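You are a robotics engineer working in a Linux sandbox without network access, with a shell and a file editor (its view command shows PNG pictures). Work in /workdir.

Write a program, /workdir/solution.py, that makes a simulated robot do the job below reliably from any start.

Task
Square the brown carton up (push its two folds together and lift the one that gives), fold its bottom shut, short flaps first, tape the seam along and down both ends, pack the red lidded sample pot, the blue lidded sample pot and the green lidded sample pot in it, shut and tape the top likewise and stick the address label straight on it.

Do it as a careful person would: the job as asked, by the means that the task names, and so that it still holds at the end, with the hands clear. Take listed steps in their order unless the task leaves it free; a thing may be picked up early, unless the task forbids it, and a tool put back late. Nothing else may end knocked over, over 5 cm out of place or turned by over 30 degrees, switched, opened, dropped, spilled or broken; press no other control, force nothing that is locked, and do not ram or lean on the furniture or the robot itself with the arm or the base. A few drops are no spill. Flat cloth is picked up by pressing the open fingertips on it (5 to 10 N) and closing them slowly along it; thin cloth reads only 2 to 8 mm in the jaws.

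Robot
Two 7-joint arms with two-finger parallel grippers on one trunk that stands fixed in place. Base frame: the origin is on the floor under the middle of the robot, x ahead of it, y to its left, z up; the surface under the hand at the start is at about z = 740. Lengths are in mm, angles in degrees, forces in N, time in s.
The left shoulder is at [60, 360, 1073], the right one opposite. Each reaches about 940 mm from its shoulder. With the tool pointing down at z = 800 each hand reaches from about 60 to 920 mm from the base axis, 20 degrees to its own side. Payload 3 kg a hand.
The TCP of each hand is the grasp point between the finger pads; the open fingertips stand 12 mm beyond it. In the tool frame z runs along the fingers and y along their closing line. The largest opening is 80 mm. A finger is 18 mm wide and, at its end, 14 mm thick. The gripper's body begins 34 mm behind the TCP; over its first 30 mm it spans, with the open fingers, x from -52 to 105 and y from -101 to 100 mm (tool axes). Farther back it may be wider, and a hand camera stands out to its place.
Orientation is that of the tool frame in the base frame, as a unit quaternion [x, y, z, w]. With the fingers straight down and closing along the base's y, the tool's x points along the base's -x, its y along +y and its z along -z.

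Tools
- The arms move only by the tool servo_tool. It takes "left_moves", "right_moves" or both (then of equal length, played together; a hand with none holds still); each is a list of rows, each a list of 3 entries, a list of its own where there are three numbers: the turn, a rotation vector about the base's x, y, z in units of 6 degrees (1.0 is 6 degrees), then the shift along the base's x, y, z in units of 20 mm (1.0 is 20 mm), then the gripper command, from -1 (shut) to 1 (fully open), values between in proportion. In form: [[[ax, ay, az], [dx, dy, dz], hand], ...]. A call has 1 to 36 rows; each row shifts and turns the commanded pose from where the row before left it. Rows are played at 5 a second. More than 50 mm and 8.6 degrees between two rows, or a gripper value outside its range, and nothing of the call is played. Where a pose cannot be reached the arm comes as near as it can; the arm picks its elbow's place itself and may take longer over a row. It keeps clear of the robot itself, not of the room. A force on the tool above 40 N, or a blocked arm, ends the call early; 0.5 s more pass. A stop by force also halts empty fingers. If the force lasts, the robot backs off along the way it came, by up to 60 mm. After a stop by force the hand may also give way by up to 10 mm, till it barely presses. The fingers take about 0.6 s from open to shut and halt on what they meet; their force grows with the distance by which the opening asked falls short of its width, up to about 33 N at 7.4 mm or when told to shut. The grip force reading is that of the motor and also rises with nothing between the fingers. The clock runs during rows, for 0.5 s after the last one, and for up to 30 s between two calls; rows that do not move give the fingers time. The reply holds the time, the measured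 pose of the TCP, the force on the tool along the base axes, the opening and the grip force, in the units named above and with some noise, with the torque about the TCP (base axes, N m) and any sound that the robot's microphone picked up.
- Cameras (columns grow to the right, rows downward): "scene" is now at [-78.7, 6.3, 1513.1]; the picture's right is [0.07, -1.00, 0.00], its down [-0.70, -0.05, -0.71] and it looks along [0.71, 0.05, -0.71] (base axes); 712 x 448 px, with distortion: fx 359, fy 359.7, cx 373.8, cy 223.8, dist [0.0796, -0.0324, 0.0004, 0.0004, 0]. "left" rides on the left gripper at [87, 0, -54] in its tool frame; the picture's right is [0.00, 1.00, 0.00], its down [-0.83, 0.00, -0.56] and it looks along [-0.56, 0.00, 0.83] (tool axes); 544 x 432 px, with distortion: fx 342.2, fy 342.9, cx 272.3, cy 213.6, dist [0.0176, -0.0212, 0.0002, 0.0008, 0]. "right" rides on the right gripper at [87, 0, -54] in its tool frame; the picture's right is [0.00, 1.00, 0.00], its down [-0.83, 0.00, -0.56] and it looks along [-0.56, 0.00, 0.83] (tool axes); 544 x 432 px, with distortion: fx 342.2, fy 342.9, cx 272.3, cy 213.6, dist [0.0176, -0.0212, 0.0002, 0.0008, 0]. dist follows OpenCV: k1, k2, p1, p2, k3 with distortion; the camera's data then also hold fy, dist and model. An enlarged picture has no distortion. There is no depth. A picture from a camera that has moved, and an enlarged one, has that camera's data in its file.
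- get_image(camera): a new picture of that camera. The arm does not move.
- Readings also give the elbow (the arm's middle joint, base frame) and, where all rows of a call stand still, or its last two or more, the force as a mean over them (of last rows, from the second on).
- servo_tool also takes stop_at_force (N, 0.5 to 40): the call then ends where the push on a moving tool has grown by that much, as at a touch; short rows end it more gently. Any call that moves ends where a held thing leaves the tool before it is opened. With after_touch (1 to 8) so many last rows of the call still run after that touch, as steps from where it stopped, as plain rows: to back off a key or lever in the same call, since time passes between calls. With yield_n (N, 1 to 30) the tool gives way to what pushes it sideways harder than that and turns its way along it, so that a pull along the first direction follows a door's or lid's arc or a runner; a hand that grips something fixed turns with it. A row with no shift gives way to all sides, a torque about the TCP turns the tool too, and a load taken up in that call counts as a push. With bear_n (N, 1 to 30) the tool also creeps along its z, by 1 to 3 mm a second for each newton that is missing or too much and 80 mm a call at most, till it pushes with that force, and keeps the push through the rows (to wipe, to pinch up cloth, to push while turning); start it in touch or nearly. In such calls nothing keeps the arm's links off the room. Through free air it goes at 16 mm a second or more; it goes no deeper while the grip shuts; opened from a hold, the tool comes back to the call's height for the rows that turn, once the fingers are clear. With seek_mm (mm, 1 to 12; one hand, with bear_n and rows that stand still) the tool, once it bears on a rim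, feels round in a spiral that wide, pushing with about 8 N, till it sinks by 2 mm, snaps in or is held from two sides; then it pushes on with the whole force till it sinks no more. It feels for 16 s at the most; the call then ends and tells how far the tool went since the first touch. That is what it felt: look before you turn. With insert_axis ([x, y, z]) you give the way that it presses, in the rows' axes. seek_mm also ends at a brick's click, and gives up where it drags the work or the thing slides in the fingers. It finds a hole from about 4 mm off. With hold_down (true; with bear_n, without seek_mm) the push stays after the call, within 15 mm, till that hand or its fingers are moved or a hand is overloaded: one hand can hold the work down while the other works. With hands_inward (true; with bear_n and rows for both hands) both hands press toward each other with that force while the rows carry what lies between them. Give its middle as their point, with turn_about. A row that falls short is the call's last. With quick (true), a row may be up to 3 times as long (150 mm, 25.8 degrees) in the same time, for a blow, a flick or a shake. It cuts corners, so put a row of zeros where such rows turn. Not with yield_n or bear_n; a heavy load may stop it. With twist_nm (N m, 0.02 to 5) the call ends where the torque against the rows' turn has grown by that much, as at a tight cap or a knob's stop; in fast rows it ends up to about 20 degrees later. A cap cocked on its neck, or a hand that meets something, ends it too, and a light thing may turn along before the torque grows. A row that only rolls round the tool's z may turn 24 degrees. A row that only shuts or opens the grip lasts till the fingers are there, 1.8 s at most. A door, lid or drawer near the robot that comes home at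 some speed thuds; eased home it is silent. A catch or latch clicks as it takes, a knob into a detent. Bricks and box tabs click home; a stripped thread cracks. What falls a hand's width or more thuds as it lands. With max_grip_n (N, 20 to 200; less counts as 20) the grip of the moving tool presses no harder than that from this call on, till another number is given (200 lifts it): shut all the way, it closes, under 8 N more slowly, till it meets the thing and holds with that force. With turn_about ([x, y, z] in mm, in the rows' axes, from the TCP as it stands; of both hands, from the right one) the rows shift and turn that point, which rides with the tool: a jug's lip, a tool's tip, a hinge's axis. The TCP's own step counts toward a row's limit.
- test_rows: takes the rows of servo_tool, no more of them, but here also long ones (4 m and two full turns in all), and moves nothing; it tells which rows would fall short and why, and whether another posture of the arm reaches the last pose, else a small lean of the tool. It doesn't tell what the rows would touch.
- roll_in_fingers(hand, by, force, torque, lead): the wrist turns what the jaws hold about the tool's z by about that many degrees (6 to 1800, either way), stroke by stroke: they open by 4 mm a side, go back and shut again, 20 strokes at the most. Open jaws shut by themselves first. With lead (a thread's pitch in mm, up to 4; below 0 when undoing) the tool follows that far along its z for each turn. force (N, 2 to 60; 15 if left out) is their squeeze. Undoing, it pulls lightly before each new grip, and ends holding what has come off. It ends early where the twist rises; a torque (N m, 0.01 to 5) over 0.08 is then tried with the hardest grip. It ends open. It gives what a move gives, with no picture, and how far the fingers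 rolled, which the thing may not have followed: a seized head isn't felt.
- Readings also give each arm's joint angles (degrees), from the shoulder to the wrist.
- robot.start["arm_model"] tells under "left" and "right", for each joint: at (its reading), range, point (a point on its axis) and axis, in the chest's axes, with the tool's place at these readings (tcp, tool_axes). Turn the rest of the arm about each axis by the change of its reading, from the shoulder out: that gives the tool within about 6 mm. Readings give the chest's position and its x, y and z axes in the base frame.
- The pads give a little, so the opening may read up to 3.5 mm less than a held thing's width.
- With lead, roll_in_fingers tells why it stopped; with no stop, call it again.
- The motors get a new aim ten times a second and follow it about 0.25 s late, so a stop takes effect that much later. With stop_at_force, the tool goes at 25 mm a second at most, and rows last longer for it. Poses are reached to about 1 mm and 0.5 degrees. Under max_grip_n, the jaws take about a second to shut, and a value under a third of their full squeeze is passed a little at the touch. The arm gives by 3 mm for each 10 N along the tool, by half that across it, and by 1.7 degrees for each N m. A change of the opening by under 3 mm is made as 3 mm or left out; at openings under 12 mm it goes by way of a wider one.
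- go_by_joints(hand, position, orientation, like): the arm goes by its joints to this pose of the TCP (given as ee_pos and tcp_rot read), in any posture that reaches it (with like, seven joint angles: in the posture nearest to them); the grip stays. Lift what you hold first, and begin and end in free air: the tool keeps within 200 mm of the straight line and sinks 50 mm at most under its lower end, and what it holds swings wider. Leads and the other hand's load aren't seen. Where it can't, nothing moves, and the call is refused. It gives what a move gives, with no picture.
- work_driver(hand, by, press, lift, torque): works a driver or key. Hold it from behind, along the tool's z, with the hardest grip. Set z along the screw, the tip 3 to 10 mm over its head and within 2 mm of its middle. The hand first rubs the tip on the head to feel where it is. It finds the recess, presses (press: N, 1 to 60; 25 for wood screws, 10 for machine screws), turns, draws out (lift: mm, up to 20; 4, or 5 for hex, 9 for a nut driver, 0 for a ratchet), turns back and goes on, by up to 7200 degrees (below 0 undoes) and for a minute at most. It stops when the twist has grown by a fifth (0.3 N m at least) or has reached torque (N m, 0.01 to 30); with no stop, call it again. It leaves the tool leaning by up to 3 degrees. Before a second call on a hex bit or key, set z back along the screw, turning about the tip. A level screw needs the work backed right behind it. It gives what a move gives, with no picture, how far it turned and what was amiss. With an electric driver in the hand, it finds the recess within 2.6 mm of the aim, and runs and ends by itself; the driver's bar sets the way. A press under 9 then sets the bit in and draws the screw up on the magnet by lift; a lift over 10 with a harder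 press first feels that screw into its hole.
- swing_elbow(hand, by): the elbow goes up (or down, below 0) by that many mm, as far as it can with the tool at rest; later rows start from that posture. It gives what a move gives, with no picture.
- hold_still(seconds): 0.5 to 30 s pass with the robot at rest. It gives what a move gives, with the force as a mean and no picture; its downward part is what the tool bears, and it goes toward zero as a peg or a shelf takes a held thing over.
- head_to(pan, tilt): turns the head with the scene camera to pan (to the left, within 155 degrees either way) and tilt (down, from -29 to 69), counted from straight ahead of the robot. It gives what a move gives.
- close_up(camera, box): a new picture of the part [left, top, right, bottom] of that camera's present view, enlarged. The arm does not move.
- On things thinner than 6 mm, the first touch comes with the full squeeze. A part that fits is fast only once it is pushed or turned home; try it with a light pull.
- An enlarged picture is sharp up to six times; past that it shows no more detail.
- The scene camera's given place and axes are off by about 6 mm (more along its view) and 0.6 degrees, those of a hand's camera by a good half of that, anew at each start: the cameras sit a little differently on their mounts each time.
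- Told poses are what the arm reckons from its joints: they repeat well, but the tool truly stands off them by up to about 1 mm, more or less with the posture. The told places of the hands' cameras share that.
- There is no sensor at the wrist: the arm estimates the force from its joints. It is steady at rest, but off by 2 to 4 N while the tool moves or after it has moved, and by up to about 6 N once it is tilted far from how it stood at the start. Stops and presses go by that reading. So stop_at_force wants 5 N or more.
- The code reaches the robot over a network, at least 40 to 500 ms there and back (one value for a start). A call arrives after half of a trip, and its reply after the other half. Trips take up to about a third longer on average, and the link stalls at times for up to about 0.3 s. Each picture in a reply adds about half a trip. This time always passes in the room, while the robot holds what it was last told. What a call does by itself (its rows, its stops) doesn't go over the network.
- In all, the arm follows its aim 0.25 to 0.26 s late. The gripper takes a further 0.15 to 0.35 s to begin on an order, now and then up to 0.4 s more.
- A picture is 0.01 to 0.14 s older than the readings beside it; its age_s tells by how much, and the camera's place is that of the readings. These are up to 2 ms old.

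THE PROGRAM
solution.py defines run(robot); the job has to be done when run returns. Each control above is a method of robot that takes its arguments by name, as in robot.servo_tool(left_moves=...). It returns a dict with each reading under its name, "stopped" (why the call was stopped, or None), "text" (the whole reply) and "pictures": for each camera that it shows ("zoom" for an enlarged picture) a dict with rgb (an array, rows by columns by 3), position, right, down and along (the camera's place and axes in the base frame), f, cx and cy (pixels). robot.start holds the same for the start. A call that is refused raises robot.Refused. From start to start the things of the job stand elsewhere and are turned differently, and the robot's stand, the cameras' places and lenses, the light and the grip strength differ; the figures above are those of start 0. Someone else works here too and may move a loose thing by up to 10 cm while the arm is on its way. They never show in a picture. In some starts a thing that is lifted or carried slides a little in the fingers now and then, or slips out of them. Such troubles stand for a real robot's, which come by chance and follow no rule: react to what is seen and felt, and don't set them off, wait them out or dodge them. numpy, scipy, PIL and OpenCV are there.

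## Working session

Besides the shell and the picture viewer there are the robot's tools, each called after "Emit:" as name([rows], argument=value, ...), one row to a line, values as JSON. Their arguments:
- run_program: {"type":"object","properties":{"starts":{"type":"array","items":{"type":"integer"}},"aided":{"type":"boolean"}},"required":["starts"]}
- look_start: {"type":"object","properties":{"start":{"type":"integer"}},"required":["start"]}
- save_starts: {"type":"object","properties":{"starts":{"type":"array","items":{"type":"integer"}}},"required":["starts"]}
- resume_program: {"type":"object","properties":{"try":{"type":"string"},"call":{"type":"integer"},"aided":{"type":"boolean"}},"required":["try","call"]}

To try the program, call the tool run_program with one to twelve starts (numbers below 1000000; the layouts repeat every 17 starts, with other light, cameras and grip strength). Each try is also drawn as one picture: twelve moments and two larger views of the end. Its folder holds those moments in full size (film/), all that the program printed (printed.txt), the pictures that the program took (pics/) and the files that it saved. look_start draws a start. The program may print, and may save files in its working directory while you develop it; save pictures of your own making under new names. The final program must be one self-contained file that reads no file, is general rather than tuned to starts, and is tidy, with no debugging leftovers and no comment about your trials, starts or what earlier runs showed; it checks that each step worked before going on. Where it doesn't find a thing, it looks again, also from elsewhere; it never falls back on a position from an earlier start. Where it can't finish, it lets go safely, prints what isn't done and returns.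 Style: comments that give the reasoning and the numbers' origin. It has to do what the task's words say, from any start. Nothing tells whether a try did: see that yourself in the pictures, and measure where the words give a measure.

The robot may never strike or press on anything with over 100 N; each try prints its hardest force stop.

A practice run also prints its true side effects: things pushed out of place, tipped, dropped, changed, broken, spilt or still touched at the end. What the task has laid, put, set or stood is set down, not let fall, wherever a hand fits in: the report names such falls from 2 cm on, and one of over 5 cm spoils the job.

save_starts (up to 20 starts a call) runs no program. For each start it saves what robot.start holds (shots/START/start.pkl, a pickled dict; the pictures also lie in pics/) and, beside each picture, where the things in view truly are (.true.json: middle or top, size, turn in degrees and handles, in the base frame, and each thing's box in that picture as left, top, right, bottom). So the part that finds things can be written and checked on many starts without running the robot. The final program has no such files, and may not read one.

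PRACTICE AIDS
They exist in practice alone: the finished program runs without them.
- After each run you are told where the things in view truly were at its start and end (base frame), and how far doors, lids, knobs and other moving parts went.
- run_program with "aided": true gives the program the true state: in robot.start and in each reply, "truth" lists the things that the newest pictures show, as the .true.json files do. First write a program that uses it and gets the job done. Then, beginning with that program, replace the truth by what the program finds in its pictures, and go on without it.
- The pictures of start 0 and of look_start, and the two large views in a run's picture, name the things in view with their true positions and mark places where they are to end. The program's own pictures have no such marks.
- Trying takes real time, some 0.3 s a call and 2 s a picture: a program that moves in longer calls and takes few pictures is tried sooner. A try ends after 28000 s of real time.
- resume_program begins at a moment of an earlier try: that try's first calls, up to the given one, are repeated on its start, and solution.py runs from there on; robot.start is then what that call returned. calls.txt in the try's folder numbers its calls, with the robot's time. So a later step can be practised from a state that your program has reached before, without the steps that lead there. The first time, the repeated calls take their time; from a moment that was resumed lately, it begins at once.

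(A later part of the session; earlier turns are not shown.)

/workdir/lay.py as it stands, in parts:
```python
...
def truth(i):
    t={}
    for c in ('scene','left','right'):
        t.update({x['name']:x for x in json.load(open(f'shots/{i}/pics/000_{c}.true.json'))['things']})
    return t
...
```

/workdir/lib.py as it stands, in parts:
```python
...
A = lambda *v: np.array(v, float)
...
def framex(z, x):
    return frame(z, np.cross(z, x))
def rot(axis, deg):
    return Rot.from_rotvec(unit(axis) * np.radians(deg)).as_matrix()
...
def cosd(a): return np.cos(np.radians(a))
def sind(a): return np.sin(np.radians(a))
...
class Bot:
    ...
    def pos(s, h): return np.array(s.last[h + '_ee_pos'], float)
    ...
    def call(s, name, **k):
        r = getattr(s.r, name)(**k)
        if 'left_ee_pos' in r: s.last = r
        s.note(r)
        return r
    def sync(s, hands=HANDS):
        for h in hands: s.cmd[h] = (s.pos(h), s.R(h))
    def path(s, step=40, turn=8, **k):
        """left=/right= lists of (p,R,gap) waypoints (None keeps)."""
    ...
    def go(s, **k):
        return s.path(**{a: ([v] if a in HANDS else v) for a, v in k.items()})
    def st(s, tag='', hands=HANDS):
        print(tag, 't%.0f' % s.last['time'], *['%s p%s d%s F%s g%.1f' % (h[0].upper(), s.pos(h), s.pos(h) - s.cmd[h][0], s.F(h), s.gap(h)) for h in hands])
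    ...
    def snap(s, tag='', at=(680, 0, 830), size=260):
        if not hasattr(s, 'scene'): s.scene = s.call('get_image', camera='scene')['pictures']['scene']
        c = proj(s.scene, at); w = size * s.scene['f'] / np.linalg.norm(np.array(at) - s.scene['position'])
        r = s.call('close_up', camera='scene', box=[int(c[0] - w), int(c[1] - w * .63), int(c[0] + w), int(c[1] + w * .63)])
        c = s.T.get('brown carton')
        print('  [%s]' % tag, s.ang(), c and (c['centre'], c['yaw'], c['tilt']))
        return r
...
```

View /workdir/start0/pics/000_scene.png

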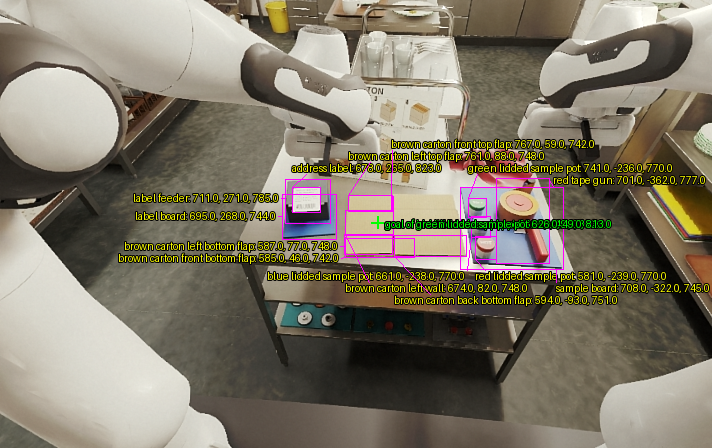

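View /workdir/runs/041_start2/film.png

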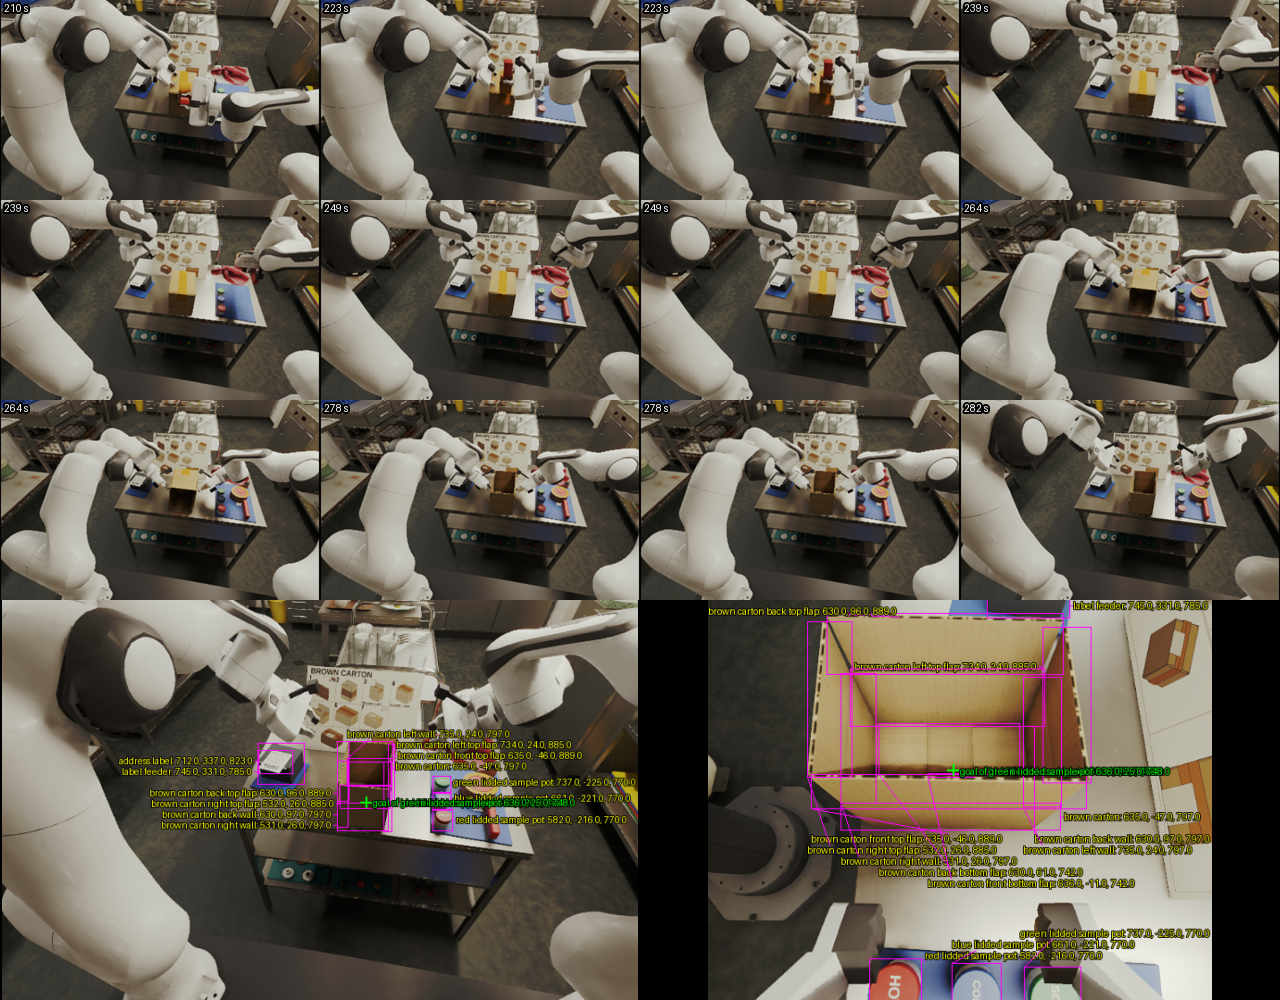

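```bash
cd /workdir; ls runs/041_start2/pics | tail; python3 -c "
import json,glob
f=sorted(glob.glob('runs/041_start2/pics/*.true.json'))
print(f[-3:])
t=json.load(open(f[-1]))
t=t['things'] if isinstance(t,dict) else t
for x in t: print(x)
"; ls pics | head; cat card.py
```

```text
176_zoom.json
176_zoom.png
181_zoom.json
181_zoom.png
186_zoom.json
186_zoom.png
191_zoom.json
191_zoom.png
196_zoom.json
196_zoom.png
[]
exec(open('lib.py').read())
import pickle
ims=[]
for i in range(17):
    d=pickle.load(open(f'shots/{i}/start.pkl','rb')); p=d['pictures']['scene']
    xs=np.arange(1150,480,-2.5); ys=np.arange(560,-560,-2.5)
    P=np.stack([*np.meshgrid(xs,ys,indexing='ij'),np.full((len(xs),len(ys)),740.)],-1)
    uv=proj(p,P).astype(np.float32); im=cv2.remap(p['rgb'][...,::-1].copy(),uv[...,0],uv[...,1],cv2.INTER_LINEAR)
    for x in (520,800,850,900): 
        r=int((1150-x)/2.5); im[r,::6]=(0,255,255)
    for y in (-200,0,200): im[::6,int((560-y)/2.5)]=(0,255,255)
    cv2.putText(im,str(i),(5,20),0,.7,(0,0,255),2); ims.append(im)
ims+=[ims[0]*0]*3
cv2.imwrite('v/m.png',np.vstack([np.hstack(ims[k:k+4]) for k in range(0,20,4)]))Traceback (most recent call last):
  File "<string>", line 5, in <module>
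    t=json.load(open(f[-1]))
                     ~^^^^
IndexError: list index out of range
```

```bash
cd /workdir; cat >> ex.py <<'E'
def resync(b):
    b.go(left=(b.pos('left')+Z*20,),right=(b.pos('right')+Z*20,)); b.call('hold_still',seconds=.5); b.sync()
def splaylong(b,O,B,top=90,inc=50,r=52):
    def P(al,up=0,off=0):
        x=71.75+r*sind(al)-1.75*cosd(al)+off; z=r*cosd(al)+1.75*sind(al)+up
        d={}
        for h,s in (('left',1),('right',-1)):
            R=B@rot(Y,inc*s)@framex(-Z,-X*s)
            w=np.clip((al-inc-90+15)/30,0,1)
            d[h]=(O+B@A(s*x,0,z)-R@A(-9+18*w,0,12.5),R,50)
        return d
    def run(L,**k): return b.path(left=[w['left'] for w in L],right=[w['right'] for w in L],**k)
    run([P(0,70,20),P(0,30,-18)]); run([P(0,0,-20)],step=10); b.st('pre')
    run([P(al) for al in np.arange(0,61,6)]); b.st('60'); b.snap('',O,220)
    run([P(al) for al in np.arange(66,top+1,6)]); b.st('top'); b.snap('',O,220)
    run([P(al) for al in np.arange(top,30,-10)]+[P(30,50,30)]); b.snap('rel',O,220)
E
cat > solution.py <<'E'
exec(open('/workdir/ex.py').read())
def run(robot):
    b = Bot(robot); resync(b)
    O=A(632.5,25,853); B=rot(Z,89)
    splaylong(b,O,B,126)
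E
```

```text
(no output)
```

Emit:
resume_program(try="041_start2", call=156, aided=true)

```text
start 2: the program ran to its end; ended at 297 s after 11 calls; force stops 0; side effects: none; picture: runs/042_start2/film.png
truly, at the start (base frame, mm): brown carton middle [674.0, 77.0, 742.0], turned -83.0 degrees; red lidded sample pot middle [582.0, -216.0, 770.0], turned -93.0 degrees; brown carton inside top [624.0, 71.0, 813.0], turned -83.0 degrees; blue lidded sample pot middle [662.0, -220.0, 770.0], turned -93.0 degrees; green lidded sample pot middle [741.0, -224.0, 770.0], turned -93.0 degrees; address label middle [712.0, 337.0, 823.0], turned -101.0 degrees; red tape gun middle [694.0, -347.0, 777.0], turned -3.0 degrees; sample board middle [703.0, -308.0, 744.0], turned -93.0 degrees; brown carton left bottom flap middle [583.0, 97.0, 748.0], turned to 0.0 degrees (shut 90.0, open 0.0); label feeder middle [745.0, 331.0, 785.0], turned -101.0 degrees; brown carton left wall middle [670.0, 107.0, 748.0], turned to 2.0 degrees (shut 90.0, open 0.0); brown carton front bottom flap middle [583.0, 66.0, 742.0], turned to 0.0 degrees (shut 90.0, open 0.0); brown carton right bottom flap middle [607.0, -102.0, 744.0], turned to -0.0 degrees (shut 90.0, open 0.0); brown carton back bottom flap middle [600.0, -73.0, 751.0], turned to 0.0 degrees (shut 90.0, open 0.0); label board middle [729.0, 334.0, 744.0], turned -101.0 degrees; brown carton right wall middle [694.0, -92.0, 744.0], turned to 2.0 degrees (shut 90.0, open 0.0)
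truly, at the end (base frame, mm): brown carton middle [635.0, -47.0, 797.0], turned 179.0 degrees; red lidded sample pot middle [582.0, -216.0, 770.0], turned -93.0 degrees; brown carton inside top [636.0, 24.0, 748.0], turned 179.0 degrees; blue lidded sample pot middle [661.0, -221.0, 770.0], turned -93.0 degrees; green lidded sample pot middle [737.0, -225.0, 770.0], turned -93.0 degrees; address label middle [712.0, 337.0, 823.0], turned -101.0 degrees; brown carton front top flap middle [634.0, -79.0, 869.0], turned to -64.0 degrees (shut 90.0, open 0.0); brown carton back top flap middle [631.0, 128.0, 869.0], turned to -63.6 degrees (shut 90.0, open 0.0); brown carton back wall middle [631.0, 96.0, 797.0], turned to 92.7 degrees (shut 90.0, open 0.0); brown carton right top flap middle [532.0, 26.0, 885.0], turned to 1.3 degrees (shut 90.0, open 0.0); brown carton left top flap middle [734.0, 23.0, 885.0], turned to 1.0 degrees (shut 90.0, open 0.0); brown carton right wall middle [531.0, 26.0, 797.0], turned to 87.3 degrees (shut 90.0, open 0.0); brown carton left wall middle [735.0, 23.0, 797.0], turned to 87.3 degrees (shut 90.0, open 0.0); brown carton front bottom flap middle [635.0, -12.0, 742.0], turned to 90.1 degrees (shut 90.0, open 0.0); brown carton back bottom flap middle [630.0, 61.0, 742.0], turned to 90.1 degrees (shut 90.0, open 0.0); brown carton left bottom flap middle [699.0, 22.0, 746.0], turned to 89.8 degrees (shut 90.0, open 0.0)
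truly, parts that move: brown carton left bottom flap turns from 90 (shut) to 0 (open) degrees: 0 at the start, 0 to 91.1 on the way, 89.8 at the end; brown carton left wall turns from 90 (shut) to 0 (open) degrees: 2 at the start, 2 to 87.3 on the way, 87.3 at the end; brown carton front bottom flap turns from 90 (shut) to 0 (open) degrees: 0 at the start, 0 to 90.2 on the way, 90.1 at the end; brown carton right bottom flap turns from 90 (shut) to 0 (open) degrees: -0 at the start, -0 to 91.3 on the way, 89.8 at the end; brown carton back bottom flap turns from 90 (shut) to 0 (open) degrees: 0 at the start, 0 to 90.4 on the way, 90.1 at the end; brown carton right wall turns from 90 (shut) to 0 (open) degrees: 2 at the start, 2 to 87.3 on the way, 87.3 at the end; brown carton back wall turns from 90 (shut) to 0 (open) degrees: 92.7 at the start, 92.7 to 92.7 on the way, 92.7 at the end; brown carton back top flap turns from 90 (shut) to 0 (open) degrees: 1.5 at the start, -123.4 to 7.1 on the way, -63.6 at the end
pre t288 L p[633.1  79.1 923.3] d[-0.3  0.3  3.4] F[-3.8 -0.1  8. ] g50.2 R p[632.1 -28.9 922.1] d[ 0.5 -0.1  2.2] F[-0.7  2.3  4.8] g49.9
60 t291 L p[633.9 142.8 897. ] d[-0.7 -1.9  1.6] F[-4.6 -2.5  3.9] g50.2 R p[630.4 -93.  896.9] d[-0.   1.7  1.5] F[-1.7  6.3  2.5] g49.9
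  [] bbf=90.2 btf=-57.6 bw=92.7 fbf=90.1 ftf=-56.9 lbf=89.9 ltf=1 lw=87.3 rbf=89.9 rtf=1.3 rw=87.3 ([635.0, -48.0, 797.0], 179.0, 90)
top t294 L p[634.4 144.6 840. ] d[-0.2  0.6  1.7] F[-3.7  1.7  4.6] g49.9 R p[630.8 -94.5 840.2] d[ 0.4 -0.5  1.9] F[-1.1  2.   3.9] g49.9
  [] bbf=90.2 btf=-123.4 bw=92.7 fbf=90.1 ftf=-124.2 lbf=89.8 ltf=1 lw=87.3 rbf=89.8 rtf=1.3 rw=87.3 ([635.0, -47.0, 797.0], 179.0, 90)
  [rel] bbf=90.1 btf=-63.6 bw=92.7 fbf=90.1 ftf=-64 lbf=89.8 ltf=1 lw=87.3 rbf=89.8 rtf=1.3 rw=87.3 ([635.0, -47.0, 797.0], 179.0, 90)
```

```bash
cd /workdir; ./lm 3 520 zoom
```

```text
(no output)
```

View /workdir/v/m.png

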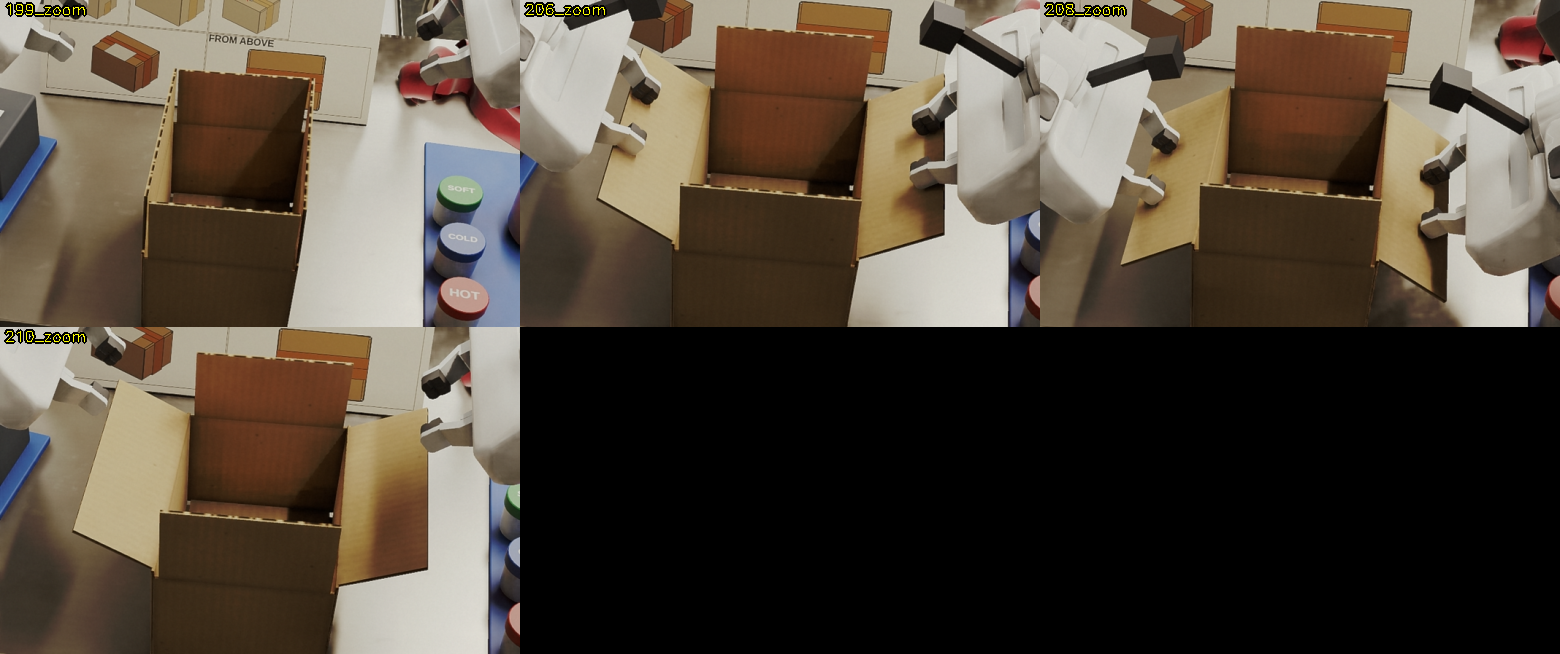

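```bash
cd /workdir; cat > fit.py <<'E'
exec(open('lib.py').read())
from scipy.optimize import differential_evolution as de
def boxpts(x0,x1,y0,y1,z0,z1,n=5):
    g=[np.linspace(a,b,max(2,int(abs(b-a)/n)+1)) for a,b in ((x0,x1),(y0,y1),(z0,z1))]
    P=np.stack(np.meshgrid(*g,indexing='ij'),-1).reshape(-1,3)
    on=sum(((P[:,i]==g[i][0])|(P[:,i]==g[i][-1])).astype(int) for i in range(3)); return P[on>=2]
body=[]
for z,w in ((-34,19),(-42,23),(-50,24),(-60,25),(-70,25),(-80,26),(-90,27),(-104,28)):
    for y in np.arange(-93,94,3.): body+=[(w,y,z),(-w,y,z)]
    for s in (1,-1):
        for a in (30,60,90): body+=[(w-8+8*cosd(a),s*(93+8*sind(a)),z),(-w+8-8*cosd(a),s*(93+8*sind(a)),z)]
        body+=[(0,s*101,z)]
H=np.vstack([body,boxpts(-52,-35,-15,15,-80,-44,3),boxpts(72,105,-14,14,-80,-48,3),[(44*cosd(a),44*sind(a),z) for a in range(0,360,20) for z in (-108,-130)]])
def sdbox(P,c,R,h):
    q=np.abs((P-c)@R)-h; return np.linalg.norm(np.maximum(q,0),axis=1)+np.minimum(q.max(1),0)
def obst(aL,aS):
    O=[]
    for s in (1,-1):
        O.append((A(0,s*71.75,53-60),np.eye(3),A(103.5,1.75,112.5-53+0)+A(0,0,53)))
        O.append((A(s*101.75,0,0),np.eye(3),A(1.75,73.5,102.5)))
        R=rot(X,-s*aL); O.append((A(0,s*71.75,105.5)+R@Z*35,R,A(101,1.75,35)))
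        R=rot(Y,s*aS); O.append((A(s*101.75,0,101.5)+R@Z*35,R,A(1.75,69,35)))
    return O
def pose(L,W,th,phi,psi,d,drop):
    Rp=rot(Z,th)@rot(Y,phi); h=drop-24*abs(sind(phi))+21.5*(1-cosd(phi))
    base=A(L,W,0)+rot(Z,th)@A(np.sign(phi)*24*(1-cosd(phi)),0,h+24*abs(sind(phi)))
    R=Rp@rot(X,psi)@framex(-Z,Y); return base+Rp@Z*(43+12.5-d),R,h
def clear(L,W,th,phi,psi,d,drop,O):
    p,R,h=pose(L,W,th,phi,psi,d,drop); P=p+H@R.T
    return min(min(sdbox(P,*o).min() for o in O),P[:,2].min()-43, 10+h*3)
if __name__=='__main__':
  for aL,aS in ((64,45),(64,64),(78,64),(78,78),(88,88)):
    O=obst(aL,aS); print('flaps',aL,aS)
    for L,W in ((34,26),(34,-26),(34,0),(34,-10),(5,38),(5,-38)):
        r=de(lambda v:-clear(L,W,*v,12,15,O),[(-50,50),(-20,0),(-5,25)],seed=0,maxiter=25,popsize=8,tol=1e-3)
        print('  ',L,W,r.x,'clear %.1f'%-r.fun)
E
time python3 fit.py
```

```text
flaps 64 45
   34 26 [ 19.7 -19.   15.3] clear 5.1
   34 -26 [-38.4 -19.5   9.8] clear 2.2
   34 0 [-29.4 -12.6  16.6] clear 5.7
   34 -10 [-26.  -13.6  12.7] clear 5.3
   5 38 [ 29.4 -11.3  22.9] clear 2.9
   5 -38 [-46.6 -15.5  -0.8] clear -0.8
flaps 64 64
   34 26 [ 18.5 -18.1  16.3] clear 6.6
   34 -26 [-38.9 -19.6  10. ] clear 2.3
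   34 0 [-28.4 -12.4  15.5] clear 6.9
   34 -10 [-25.5 -13.4  12.7] clear 5.5
   5 38 [ 27.7 -10.6  24.6] clear 3.0
   5 -38 [-43.7 -15.8   1. ] clear -1.0
flaps 78 64
   34 26 [ 20.3 -17.7  13.1] clear 7.4
   34 -26 [-37.8 -19.4   8.7] clear 3.1
   34 0 [-26.  -12.9  11.8] clear 7.7
   34 -10 [-25.  -13.3  10.4] clear 7.3
   5 38 [ 28.6 -10.6  23.9] clear 3.6
   5 -38 [-48.9  -9.   -4.2] clear -0.6
flaps 78 78
   34 26 [ 19.8 -17.5  13.6] clear 7.8
   34 -26 [-37.9 -19.4   8.7] clear 3.1
   34 0 [-26.1 -12.8  12. ] clear 7.7
   34 -10 [-25.  -13.4  10.4] clear 7.3
   5 38 [ 28.8 -10.7  23.8] clear 3.6
   5 -38 [-49.3  -9.8  -2. ] clear -0.7
flaps 88 88
   34 26 [ 19.9 -17.4  13.5] clear 7.9
   34 -26 [-34.5 -18.9   8.4] clear 3.3
   34 0 [-26.  -12.8  11.8] clear 7.8
   34 -10 [-25.  -13.3  10.2] clear 7.4
   5 38 [ 27.9 -10.3  24.6] clear 3.6
   5 -38 [-42.9 -15.7  -4.8] clear 0.0
real	0m27.546s
user	0m35.197s
sys	0m0.091s
```

```bash
cd /workdir; cat > fit2.py <<'E'
exec(open('fit.py').read().split("if __name__")[0])
for aL,aS in ((64,0),(64,8)):
    O=obst(aL,aS); print('flaps',aL,aS)
    for L,W in ((34,26),(34,35),(34,0),(34,-10),(15,38),(0,38),(0,0),(20,20)):
        r=de(lambda v:-clear(L,W,*v,11,15,O),[(-90,90),(-25,0),(-5,30)],seed=0,maxiter=40,popsize=12,tol=1e-3)
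        print('  ',L,W,r.x,'clear %.1f'%-r.fun)
E
time python3 fit2.py
```

```text
flaps 64 0
   34 26 [ 12.1 -22.6  20.7] clear -1.2
   34 35 [ 3.  -1.2 15.4] clear -0.7
   34 0 [-33.2 -15.4  24.8] clear -0.6
   34 -10 [-33.5 -14.1  16.3] clear -0.4
   15 38 [ 32.5 -13.9  15.1] clear 4.1
   0 38 [ 30.3 -10.   25.1] clear 1.4
   0 0 [-11.6 -16.1  17.4] clear -1.3
   20 20 [ 31.1 -12.6   7.6] clear 0.0
flaps 64 8
   34 26 [ -7.8 -11.6  21.9] clear -0.5
   34 35 [ 11.  -12.8   3. ] clear -0.9
   34 0 [-34.6 -11.8  20.6] clear 0.4
   34 -10 [-34.9 -14.4  12.8] clear 2.2
   15 38 [ 30.2 -14.2  16.1] clear 5.8
   0 38 [29.1 -9.6 27.1] clear 1.6
   0 0 [25.2 -1.6  6.9] clear 1.6
   20 20 [ 27.3 -13.6   9. ] clear 2.4
real	0m28.289s
user	0m33.178s
sys	0m0.060s
```

```bash
cd /workdir; cat > fit2.py <<'E'
exec(open('fit.py').read().split("if __name__")[0])
for aL,aS in ((64,25),(64,42),(50,42),(72,42)):
    O=obst(aL,aS); print('flaps',aL,aS)
    for L,W in ((32,27),(32,0),(32,10)):
        r=de(lambda v:-clear(L,W,*v,11,15,O),[(-45,45),(-22,0),(0,30)],seed=0,maxiter=25,popsize=10,tol=1e-3)
        print('  ',L,W,r.x,'clear %.1f'%-r.fun)
E
python3 fit2.py; cat lay.py | head -20; python3 - <<'E'
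exec(open('/workdir/lay.py').read().split("if __name__")[0])
for i in range(17):
    T=truth(i)
    def corners(t):
        u=A(cosd(t['yaw']),sind(t['yaw'])); v=A(-u[1],u[0]); return np.array([A(*t['centre'][:2])+a*u*t['size'][0]/2+c*v*t['size'][1]/2 for a in(1,-1) for c in (1,-1)])
    g=lambda n:[x for k,x in T.items() if k.endswith(n)][0]
    try: print(i,'pots y',[g(c+' lidded sample pot')['centre'][1] for c in('red','blue','green')],'board',corners(g('sample board'))[:,1].max().round(),'lboard',corners(g('label board'))[:,1].min().round(),'feeder',corners(g('label feeder'))[:,1].min().round(),'label',g('address label')['centre'][:2],g('address label')['yaw'],'boardx',corners(g('sample board'))[:,0].min().round())
    except Exception as e: print(i,e)
E
```

```text
flaps 64 25
   32 27 [ 22.  -19.3  13.7] clear 3.5
   32 0 [-30.9 -12.4  18.1] clear 4.2
   32 10 [ 17.3 -18.   10.2] clear 2.0
flaps 64 42
   32 27 [ 20.6 -18.3  14.8] clear 5.4
   32 0 [-28.3 -12.6  14.6] clear 6.1
   32 10 [-24.2 -12.4  16.2] clear 4.4
flaps 50 42
   32 27 [ 17.7 -18.6  18.9] clear 4.1
   32 0 [-28.5 -11.7  18.1] clear 5.3
   32 10 [ 13.3 -17.3  14.6] clear 3.4
flaps 72 42
   32 27 [ 21.7 -18.1  12.8] clear 5.9
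   32 0 [-27.4 -13.   13. ] clear 6.1
   32 10 [-22.6 -13.1  13.2] clear 4.7
import json,pickle,cv2,numpy as np
exec(open('lib.py').read())
def truth(i):
    t={}
    for c in ('scene','left','right'):
        t.update({x['name']:x for x in json.load(open(f'shots/{i}/pics/000_{c}.true.json'))['things']})
    return t
def ortho(pic,z,x0=480,x1=1130,y0=-520,y1=600,s=2):
    xs=np.arange(x1,x0,-s); ys=np.arange(y1,y0,-s)
    P=np.stack(np.broadcast_arrays(xs[:,None],ys[None,:],z),-1).astype(float)
    uv=proj(pic,P).astype(np.float32)
    return cv2.remap(pic['rgb'],uv[...,0],uv[...,1],cv2.INTER_LINEAR)
def rect(c,size,yaw):
    u=A(cosd(yaw),sind(yaw)); v=A(-u[1],u[0])
    return np.array([A(*c[:2])+a*u*size[0]/2+b*v*size[1]/2 for a,b in((1,1),(1,-1),(-1,-1),(-1,1))])
def dist(p,R): return -cv2.pointPolygonTest(R.astype(np.float32),(float(p[0]),float(p[1])),True)
if __name__=='__main__':
  ims=[]
  for i in range(17):
    t=truth(i); c=t['brown carton']; u=A(cosd(c['yaw']),sind(c['yaw'])); C=A(*c['centre'][:2])
0 pots y [-239.0, -238.0, -236.0] board -204.0 lboard 177.0 feeder 201.0 label [678.0, 265.0] -79.0 boardx 546.0
1 pots y [-214.0, -222.0, -230.0] board -180.0 lboard 227.0 feeder 247.0 label [689.0, 310.0] -83.0 boardx 538.0
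2 pots y [-216.0, -220.0, -224.0] board -185.0 lboard 243.0 feeder 261.0 label [712.0, 337.0] -101.0 boardx 537.0
3 pots y [-248.0, -249.0, -249.0] board -219.0 lboard 223.0 feeder 241.0 label [633.0, 302.0] -87.0 boardx 538.0
4 pots y [-132.0, -130.0, -129.0] board -96.0 lboard 360.0 feeder 377.0 label [690.0, 437.0] -89.0 boardx 542.0
5 pots y [-235.0, -232.0, -229.0] board -194.0 lboard 177.0 feeder 204.0 label [649.0, 270.0] -73.0 boardx 538.0
6 pots y [-245.0, -240.0, -236.0] board -199.0 lboard 191.0 feeder 212.0 label [723.0, 316.0] -128.0 boardx 538.0
7 pots y [-167.0, -175.0, -182.0] board -132.0 lboard 271.0 feeder 300.0 label [698.0, 365.0] -72.0 boardx 537.0
8 pots y [-229.0, -230.0, -231.0] board -198.0 lboard 187.0 feeder 227.0 label [691.0, 291.0] -55.0 boardx 545.0
9 pots y [-222.0, -217.0, -212.0] board -173.0 lboard 225.0 feeder 241.0 label [684.0, 302.0] -88.0 boardx 536.0
10 list index out of range
11 pots y [-216.0, -221.0, -225.0] board -185.0 lboard 190.0 feeder 215.0 label [675.0, 279.0] -78.0 boardx 543.0
12 pots y [-227.0, -224.0, -222.0] board -187.0 lboard 210.0 feeder 229.0 label [728.0, 318.0] -111.0 boardx 544.0
13 list index out of range
14 pots y [-253.0, -253.0, -254.0] board -224.0 lboard 242.0 feeder 265.0 label [706.0, 328.0] -80.0 boardx 537.0
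15 pots y [-250.0, -243.0, -236.0] board -195.0 lboard 201.0 feeder 217.0 label [646.0, 283.0] -94.0 boardx 537.0
16 pots y [-241.0, -241.0, -240.0] board -210.0 lboard 214.0 feeder 231.0 label [684.0, 306.0] -100.0 boardx 540.0
```

```bash
cd /workdir; cat > fit3.py <<'E'
exec(open('fit.py').read().split("if __name__")[0])
FI=np.vstack([boxpts(-9,9,24,38+5,-4,12.5,3),boxpts(-10,10,24,50+5,-34,-20,4)]); FI=np.vstack([FI,FI*A(1,-1,1)])
def pots(P,others):
    m=99
    for o in others:
        r=np.linalg.norm(P[:,:2]-o,axis=1)-24; z=P[:,2]-43
        m=min(m,(np.hypot(np.maximum(r,0),np.maximum(z,0))+np.minimum(np.maximum(r,z),0)).min())
    return m
def clear(L,W,th,phi,psi,d,drop,O,others):
    p,R,h=pose(L,W,th,phi,psi,d,drop); P=p+np.vstack([H,FI])@R.T
    return min(min(sdbox(P,*o).min() for o in O),pots(P,others), 10+h*3)
O=obst(64,42)
for L,W,ot in ((31,35,[(-31,0),(31,-35)]),(31,40,[(-31,0),(31,-40)]),(31,35,[]),(31,0,[]),(31,0,[(-31,35),(-31,-35)]),(31,30,[(-31,0)]),(31,30,[(-31,-30)]),(31,-5,[(-31,-30)])):
    r=de(lambda v:-clear(L,W,*v,11,15,O,np.array(ot).reshape(-1,2)),[(-45,45),(-22,0),(0,30)],seed=0,maxiter=25,popsize=10,tol=1e-3)
    print('  ',L,W,ot,r.x,'clear %.1f'%-r.fun)
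E
python3 fit3.py
```

```text
   31 35 [(-31, 0), (31, -35)] [  3.9 -16.1  18.6] clear 1.4
   31 40 [(-31, 0), (31, -40)] [  7.9 -16.8  19.3] clear 1.9
   31 35 [] [ 23.1 -18.8  16.7] clear 6.2
   31 0 [] [-28.5 -12.2  14.9] clear 6.2
   31 0 [(-31, 35), (-31, -35)] [  0.5 -15.   11.4] clear 2.4
   31 30 [(-31, 0)] [ -1.5 -15.4  18.4] clear 1.3
   31 30 [(-31, -30)] [ 21.7 -18.2  15.3] clear 5.7
   31 -5 [(-31, -30)] [-28.1 -12.5  13.4] clear 6.4
```

```bash
cd /workdir; cat > fit4.py <<'E'
exec(open('fit3.py').read().split("O=obst(64,42)")[0])
for aL,aS in ((64,42),(64,64),(50,25)):
  O=obst(aL,aS); print(aL,aS)
  for L,W,ot in ((42,30,[(-45,0),(42,-30)]),(50,30,[(-50,0),(50,-30)]),(60,30,[(-50,0),(60,-30)]),(45,0,[(-45,30),(-45,-30)]),(55,0,[(-45,30),(-45,-30)]),(45,30,[(-45,30),(-45,-30)])):
    r=de(lambda v:-clear(L,W,*v,11,15,O,np.array(ot).reshape(-1,2)),[(-50,50),(-30,0),(0,30)],seed=0,maxiter=25,popsize=10,tol=1e-3)
    print('  ',L,W,ot,r.x,'clear %.1f'%-r.fun)
E
python3 fit4.py
```

```text
64 42
   42 30 [(-45, 0), (42, -30)] [ 16.4 -22.   17.6] clear 4.9
   50 30 [(-50, 0), (50, -30)] [ 16.6 -23.9  17.2] clear 3.4
   60 30 [(-50, 0), (60, -30)] [-16.3 -23.4  27.6] clear 2.0
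   45 0 [(-45, 30), (-45, -30)] [ -2.  -20.1  14.4] clear 3.6
   55 0 [(-45, 30), (-45, -30)] [-27.8 -20.   19.5] clear 6.4
   45 30 [(-45, 30), (-45, -30)] [ 17.7 -22.1  16.4] clear 3.5
64 64
   42 30 [(-45, 0), (42, -30)] [ 14.5 -20.7  19.2] clear 7.6
   50 30 [(-50, 0), (50, -30)] [ -5.8 -20.   22.9] clear 4.8
   60 30 [(-50, 0), (60, -30)] [-15.4 -21.6  25.9] clear 5.1
   45 0 [(-45, 30), (-45, -30)] [-27.1 -15.7  17.5] clear 8.3
   55 0 [(-45, 30), (-45, -30)] [-26.9 -18.6  19.8] clear 8.9
   45 30 [(-45, 30), (-45, -30)] [  5.9 -20.5  21. ] clear 6.3
50 25
   42 30 [(-45, 0), (42, -30)] [ 12.9 -23.2  21. ] clear 0.7
   50 30 [(-50, 0), (50, -30)] [ 14.8 -27.2  21.7] clear 0.6
   60 30 [(-50, 0), (60, -30)] [-12.8 -28.8  13.3] clear -1.0
   45 0 [(-45, 30), (-45, -30)] [-31.1 -17.   21.3] clear 3.2
   55 0 [(-45, 30), (-45, -30)] [-32.3 -19.8  25.4] clear 2.2
   45 30 [(-45, 30), (-45, -30)] [ -3.7 -21.   28.5] clear -0.5
```

```bash
cd /workdir; cat >> ex.py <<'E'
def both(b,L,**k): return b.path(left=[w['left'] for w in L],right=[w['right'] for w in L],**k)
def endpair(O,B,L,z,gap,lean=20):
    """inner finger's pad at L from the middle; left hand at the far end. B: X toward left, Y toward robot"""
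    d={}
    for h,s in (('left',1),('right',-1)):
        R=B@rot(Y,lean*s)@framex(-Z,-X*s)
        d[h]=(O+B@A(0,-s*(L+gap/2),z+9*sind(lean))-R@A(0,0,12.5),R,gap)
    return d
def splayshort(b,O,B,deep=-16):
    P=lambda L,z,gap=44:endpair(O,B,L,z,gap)
    both(b,[P(95,150),P(93,85)]); both(b,[P(93,36)],step=12); b.st('pre'); print(b.last['left_joint angles'],b.last['right_joint angles'])
    both(b,[P(101.75+38*sind(a)-1.75*cosd(a),-4+38*cosd(a)+1.75*sind(a)) for a in range(0,91,9)]); b.st('90'); b.snap('',O,260)
    both(b,[P(139,deep)],step=5); b.st('deep'); b.snap('',O,260)
    both(b,[P(139,0),P(130,35),P(125,110)],step=15); b.snap('rel',O,260)
def unsplaylong(b,O,B,a0=-64,top=30,inc=50):
    def P(al,off=0,up=0):
        r=np.interp(al,[-60,-20],[60,52])
        x=71.75-r*sind(al)+1.75*cosd(al)+off; z=r*cosd(al)+1.75*sind(al)+up
        d={}
        for h,s in (('left',1),('right',-1)):
            R=B@rot(Y,inc*s)@framex(-Z,-X*s)
            d[h]=(O+B@A(s*x,0,z)-R@A(9,0,12.5),R,50)
        return d
    both(b,[P(a0,50,100),P(a0,35,-3)]); both(b,[P(a0,0,0)],step=8); b.st('pre')
    both(b,[P(al) for al in np.arange(a0,-20,5)]); b.st('-20'); b.snap('',O,260)
    both(b,[P(al) for al in np.arange(-20,top+1,5)]); b.st('top'); b.snap('',O,260)
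    both(b,[P(al) for al in np.arange(top,-45,-10)]+[P(-40,40,60)]); b.snap('rel',O,260)
def foldshort(b,O,B,a0=-60,top=130):
    P=lambda F,z,gap:endpair(O,B,F+14,z,gap,lean=15)
    def Q(a,gap): return P(101.75-50*sind(a)+1.75*cosd(a),-4+50*cosd(a),gap)
    both(b,[P(170,120,0),P(170,18,0)]); b.st('pre')
    both(b,[Q(a,0) for a in np.arange(a0,1,6)]); b.st('0'); b.snap('',O,260)
    both(b,[P(101.75,46,80)]); both(b,[P(101.75-41*sind(a),-4+41*cosd(a)+1,80) for a in range(0,91,8)]); b.st('90'); b.snap('',O,260)
    both(b,[P(62,-4-22,80)],step=5); b.st('deep'); b.snap('',O,260)
    both(b,[P(62,10,80),P(70,95,80)],step=12); b.snap('rel',O,260)
E
cat > solution.py <<'E'
exec(open('/workdir/ex.py').read())
def run(robot):
    b = Bot(robot); resync(b)
    O=A(632.5,25,853); B=rot(Z,89)
    splayshort(b,O,B)
    unsplaylong(b,O,B)
    foldshort(b,O,B)
E
tail -2 runs/042_start2/calls.txt
```

```text
166 296.9 s servo_tool
167 296.9 s close_up
```

Emit:
resume_program(try="042_start2", call=167, aided=true)

```text
start 2: the program ran to its end; ended at 340 s after 29 calls; force stops 2, the hardest at 50 N; side effects: none; picture: runs/043_start2/film.png
truly, at the start (base frame, mm): brown carton middle [674.0, 77.0, 742.0], turned -83.0 degrees; red lidded sample pot middle [582.0, -216.0, 770.0], turned -93.0 degrees; brown carton inside top [624.0, 71.0, 813.0], turned -83.0 degrees; blue lidded sample pot middle [662.0, -220.0, 770.0], turned -93.0 degrees; green lidded sample pot middle [741.0, -224.0, 770.0], turned -93.0 degrees; address label middle [712.0, 337.0, 823.0], turned -101.0 degrees; red tape gun middle [694.0, -347.0, 777.0], turned -3.0 degrees; sample board middle [703.0, -308.0, 744.0], turned -93.0 degrees; brown carton left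 bottom flap middle [583.0, 97.0, 748.0], turned to 0.0 degrees (shut 90.0, open 0.0); label feeder middle [745.0, 331.0, 785.0], turned -101.0 degrees; brown carton left wall middle [670.0, 107.0, 748.0], turned to 2.0 degrees (shut 90.0, open 0.0); brown carton front bottom flap middle [583.0, 66.0, 742.0], turned to 0.0 degrees (shut 90.0, open 0.0); brown carton right bottom flap middle [607.0, -102.0, 744.0], turned to -0.0 degrees (shut 90.0, open 0.0); brown carton back bottom flap middle [600.0, -73.0, 751.0], turned to 0.0 degrees (shut 90.0, open 0.0); label board middle [729.0, 334.0, 744.0], turned -101.0 degrees; brown carton right wall middle [694.0, -92.0, 744.0], turned to 2.0 degrees (shut 90.0, open 0.0)
truly, at the end (base frame, mm): brown carton middle [621.0, -67.0, 797.0], turned 178.0 degrees; red lidded sample pot middle [582.0, -216.0, 770.0], turned -93.0 degrees; brown carton inside top [623.0, 5.0, 748.0], turned 178.0 degrees; blue lidded sample pot middle [661.0, -221.0, 770.0], turned -93.0 degrees; green lidded sample pot middle [737.0, -225.0, 770.0], turned -93.0 degrees; brown carton right top flap middle [494.0, 7.0, 876.0], turned to -42.3 degrees (shut 90.0, open 0.0); brown carton left top flap middle [750.0, 3.0, 871.0], turned to -53.3 degrees (shut 90.0, open 0.0); brown carton back top flap middle [618.0, 71.0, 888.0], turned to 8.5 degrees (shut 90.0, open 0.0); brown carton right wall middle [518.0, 8.0, 797.0], turned to 87.2 degrees (shut 90.0, open 0.0); brown carton left wall middle [722.0, 2.0, 797.0], turned to 87.2 degrees (shut 90.0, open 0.0); brown carton front top flap middle [620.0, -94.0, 876.0], turned to -50.1 degrees (shut 90.0, open 0.0); brown carton back wall middle [618.0, 77.0, 797.0], turned to 92.8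 degrees (shut 90.0, open 0.0); brown carton right bottom flap middle [554.0, 8.0, 746.0], turned to 89.7 degrees (shut 90.0, open 0.0); brown carton left bottom flap middle [686.0, 2.0, 746.0], turned to 89.7 degrees (shut 90.0, open 0.0); brown carton back bottom flap middle [617.0, 41.0, 742.0], turned to 90.0 degrees (shut 90.0, open 0.0); brown carton front bottom flap middle [622.0, -31.0, 742.0], turned to 90.1 degrees (shut 90.0, open 0.0)
truly, parts that move: brown carton left bottom flap turns from 90 (shut) to 0 (open) degrees: 0 at the start, 0 to 89.9 on the way, 89.7 at the end; brown carton left wall turns from 90 (shut) to 0 (open) degrees: 2 at the start, 2 to 87.3 on the way, 87.2 at the end; brown carton front bottom flap turns from 90 (shut) to 0 (open) degrees: 0 at the start, 0 to 90.2 on the way, 90.1 at the end; brown carton right bottom flap turns from 90 (shut) to 0 (open) degrees: -0 at the start, -0 to 89.8 on the way, 89.7 at the end; brown carton back bottom flap turns from 90 (shut) to 0 (open) degrees: 0 at the start, 0 to 90.2 on the way, 90 at the end; brown carton right wall turns from 90 (shut) to 0 (open) degrees: 2 at the start, 2 to 87.3 on the way, 87.2 at the end; brown carton back top flap turns from 90 (shut) to 0 (open) degrees: 1.4 at the start, -123.4 to 59.6 on the way, 8.5 at the end; brown carton front top flap turns from 90 (shut) to 0 (open) degrees: 1.4 at the start, -124.2 to 1.4 on the way, -50.1 at the end
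7.0], 178.0, 90)
  [rel] btf=-63.5 bw=92.7 fbf=90.1 ftf=-63.9 lbf=89.8 ltf=-53.6 lw=87.3 rbf=89.8 rtf=-55.4 rw=87.3 ([634.0, -48.0, 797.0], 178.0, 90)
pre t314 L p[634.4 167.  878.5] d[-0.6  0.2 -0.4] F[-3.5  2.   0.2] g49.9 R p[ 630.4 -116.1  879.5] d[0.4 0.7 0.6] F[-0.6  0.8 -2.6] g49.9
-20 t316 L p[633.5 135.3 901.5] d[-0.9  0.1 -0.2] F[-3.3  3.1 -0.1] g49.9 R p[630.1 -84.8 901.8] d[-0.5  0.4  0.1] F[-0.4  1.  -2.3] g49.9
  [] bbf=90.1 btf=-47.7 bw=92.7 fbf=90.1 ftf=-43 ltf=-53.4 lw=87.3 rbf=89.8 rtf=-55.2 rw=87.3 ([637.0, -48.0, 824.0], 179.0, 90)
top t319 L p[632.7  89.6 899.7] d[-0.9  2.  -0.3] F[-2.1  5.3 -1. ] g49.9 R p[632.5 -39.1 901.2] d[ 1.1 -1.5  1.2] F[-0.7 -2.6 -2.5] g49.9
  [] btf=56.8 bw=92.7 fbf=90.1 ftf=-48.7 lbf=89.8 ltf=-53.2 lw=87.3 rbf=89.8 rtf=-55 rw=87.3 ([638.0, -44.0, 849.0], 179.0, 113)
  [rel] btf=6.8 bw=92.7 fbf=90.1 ftf=-49.6 ltf=-53.1 lw=87.3 rbf=89.8 rtf=-54.9 rw=87.3 ([637.0, -90.0, 797.0], 179.0, 90)
   SHORT left 101.3 1.0 [23.6, 66.9, -12.3, 27.4, 26.8, 82.0, 105.4] ['hed as far as the arm can: row 7 (row 7: the arm is stretched; short by 9.0 mm and 1.0 degrees)']
   SHORT right 102.4 0.2 [126.1, 37.6, -89.8, 128.0, 61.7, 58.8, 93.0] ['hed as far as the arm can: row 7 (row 7: the arm is stretched; short by 9.0 mm and 1.0 degrees)']
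pre t327 L p[809.9  31.4 986.3] d[0. 0. 0.] F[-0.4  0.5  0. ] g0.0 R p[448.6  25.  987.8] d[0. 0. 0.] F[-0.8  0.1 -1.2] g0.0
0 t330 L p[750.2  26.6 913.7] d[0.2 0.4 0.3] F[-1.9  1.4 -0.5] g0.0 R p[515.   24.2 913.4] d[ 0.   0.4 -0. ] F[-2.1 -0.1 -0.9] g0.0
  [] bbf=90 btf=7.5 bw=92.7 fbf=90.1 ftf=-49.7 lbf=89.8 ltf=-53.6 lw=87.3 rbf=89.8 rtf=-55.4 rw=87.3 ([636.0, -91.0, 797.0], 179.0, 90)
   STOP in row 8 (right hand): the force on the tool passed its limit at 50
90 t334 L p[767.9  31.1 904. ] d[0. 0. 0.] F[-0.2  1.8  0.8] g80.0 R p[494.2  25.8 901.3] d[0. 0. 0.] F[-1.4 -0.4 -0.2] g80.0
  [] bbf=90 btf=7.5 bw=92.7 fbf=90.1 ftf=-49.9 lbf=89.8 ltf=-53.2 lw=87.3 rbf=89.8 rtf=-52.9 rw=87.3 ([629.0, -88.0, 797.0], -175.0, 90)
   STOP in row 13 (right hand): the force on the tool passed its limit at 4
deep t338 L p[758.9  28.7 870. ] d[0. 0. 0.] F[1.2 1.3 4.7] g80.0 R p[507.   24.9 861.4] d[0. 0. 0.] F[-2.4 -1.3  2.6] g80.0
  [] bbf=90 btf=59.6 bw=92.8 fbf=90.1 ftf=-50.1 lbf=89.8 ltf=-58.9 lw=87.2 rbf=89.8 rtf=-69.2 rw=87.2 ([637.0, -61.0, 832.0], -174.0, 105)
  [rel] bbf=90 btf=8.5 bw=92.8 fbf=90.1 ftf=-50.1 lbf=89.7 ltf=-53.3 lw=87.2 rbf=89.7 rtf=-42.3 rw=87.2 ([621.0, -67.0, 797.0], 178.0, 90)
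```

```bash
cd /workdir; head -12 runs/043_start2/printed.txt | cut -c1-200; sed -n '166,180p' runs/043_start2/calls.txt; cat > fit4.py <<'E'
exec(open('fit3.py').read().split("O=obst(64,42)")[0])
for aL,aS in ((64,54),(55,45)):
  O=obst(aL,aS); print(aL,aS)
  for L,W,ot in ((42,38,[(48,-17)]),(42,38,[]),(48,-17,[]),(54,-17,[]),(48,-17,[(42,38)]),(48,0,[(-42,38),(-48,-17)]),(42,30,[(-42,38),(-48,-17)])):
    r=de(lambda v:-clear(L,W,*v,11,15,O,np.array(ot).reshape(-1,2)),[(-50,50),(-30,0),(0,30)],seed=0,maxiter=25,popsize=10,tol=1e-3)
    print('  ',L,W,ot,r.x,'clear %.1f'%-r.fun)
E
python3 fit4.py
```

```text
pre t303 L p[746.9  27.8 902.8] d[-0.7  0.5 -1. ] F[-2.1  0.9  0.2] g44.2 R p[517.5  22.9 904.5] d[0.1 0.2 0.7] F[-1.8  1.7 -0.9] g43.8
[30.7, 46.6, -11.5, 76.6, 33.7, 54.4, 93.2] [4.8, 21.2, 33.6, 126.3, 10.8, 24.2, 116.7]
90 t306 L p[793.6  26.  868.5] d[-0.7 -0.5  2.9] F[-3.   1.9  4.9] g44.2 R p[471.1  23.6 868. ] d[0.4 0.1 2.4] F[0.5 1.  3.4] g44.2
  [] bbf=90.1 btf=-63.5 bw=92.7 ftf=-63.9 lbf=89.8 ltf=-84.6 lw=87.3 rbf=89.8 rtf=-85.1 rw=87.3 ([634.0, -48.0, 797.0], 178.0, 90)
deep t307 L p[793.2  26.1 856.9] d[-0.4 -0.4  5.1] F[-2.  -0.6  8.8] g44.2 R p[472.   23.6 855.2] d[0.6 0.1 3.4] F[-1.3  0.2  6.5] g44.2
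  [] bbf=90.1 btf=-63.5 bw=92.7 ftf=-63.9 lbf=89.8 ltf=-107.2 lw=87.3 rbf=89.8 rtf=-110.2 rw=87.3 ([634.0, -48.0, 797.0], 178.0, 90)
  [rel] btf=-63.5 bw=92.7 fbf=90.1 ftf=-63.9 lbf=89.8 ltf=-53.6 lw=87.3 rbf=89.8 rtf=-55.4 rw=87.3 ([634.0, -48.0, 797.0], 178.0, 90)
pre t314 L p[634.4 167.  878.5] d[-0.6  0.2 -0.4] F[-3.5  2.   0.2] g49.9 R p[ 630.4 -116.1  879.5] d[0.4 0.7 0.6] F[-0.6  0.8 -2.6] g49.9
-20 t316 L p[633.5 135.3 901.5] d[-0.9  0.1 -0.2] F[-3.3  3.1 -0.1] g49.9 R p[630.1 -84.8 901.8] d[-0.5  0.4  0.1] F[-0.4  1.  -2.3] g49.9
  [] bbf=90.1 btf=-47.7 bw=92.7 fbf=90.1 ftf=-43 ltf=-53.4 lw=87.3 rbf=89.8 rtf=-55.2 rw=87.3 ([637.0, -48.0, 824.0], 179.0, 90)
top t319 L p[632.7  89.6 899.7] d[-0.9  2.  -0.3] F[-2.1  5.3 -1. ] g49.9 R p[632.5 -39.1 901.2] d[ 1.1 -1.5  1.2] F[-0.7 -2.6 -2.5] g49.9
  [] btf=56.8 bw=92.7 fbf=90.1 ftf=-48.7 lbf=89.8 ltf=-53.2 lw=87.3 rbf=89.8 rtf=-55 rw=87.3 ([638.0, -44.0, 849.0], 179.0, 113)
166 296.9 s servo_tool
167 296.9 s close_up
168 297.8 s servo_tool
169 298.8 s hold_still
170 301.5 s servo_tool
171 303.1 s servo_tool
172 305.9 s servo_tool
173 305.9 s get_image
174 306.0 s close_up
175 307.2 s servo_tool
176 307.3 s close_up
177 310.1 s servo_tool
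178 310.1 s close_up
179 312.5 s servo_tool
180 314.1 s servo_tool
64 54
   42 38 [(48, -17)] [ 17.7 -22.   20.1] clear 7.0
   42 38 [] [ 17.7 -22.   20.1] clear 7.0
   48 -17 [] [-33.  -20.3  15.3] clear 6.7
   54 -17 [] [-33.  -21.2  16.4] clear 7.3
   48 -17 [(42, 38)] [-33.3 -20.4  15.4] clear 6.7
   48 0 [(-42, 38), (-48, -17)] [-27.4 -16.8  18.3] clear 7.9
   42 30 [(-42, 38), (-48, -17)] [ 17.  -20.7  17.4] clear 5.8
55 45
   42 38 [(48, -17)] [ 16.8 -22.9  22.4] clear 5.2
   42 38 [] [ 16.8 -22.9  22.4] clear 5.2
   48 -17 [] [-32.9 -20.2  16.7] clear 5.5
   54 -17 [] [-33.5 -21.2  17.8] clear 6.1
   48 -17 [(42, 38)] [-32.5 -20.1  16.7] clear 5.5
   48 0 [(-42, 38), (-48, -17)] [-29.  -16.9  21.1] clear 6.8
   42 30 [(-42, 38), (-48, -17)] [ 15.9 -21.4  19.3] clear 3.7
```

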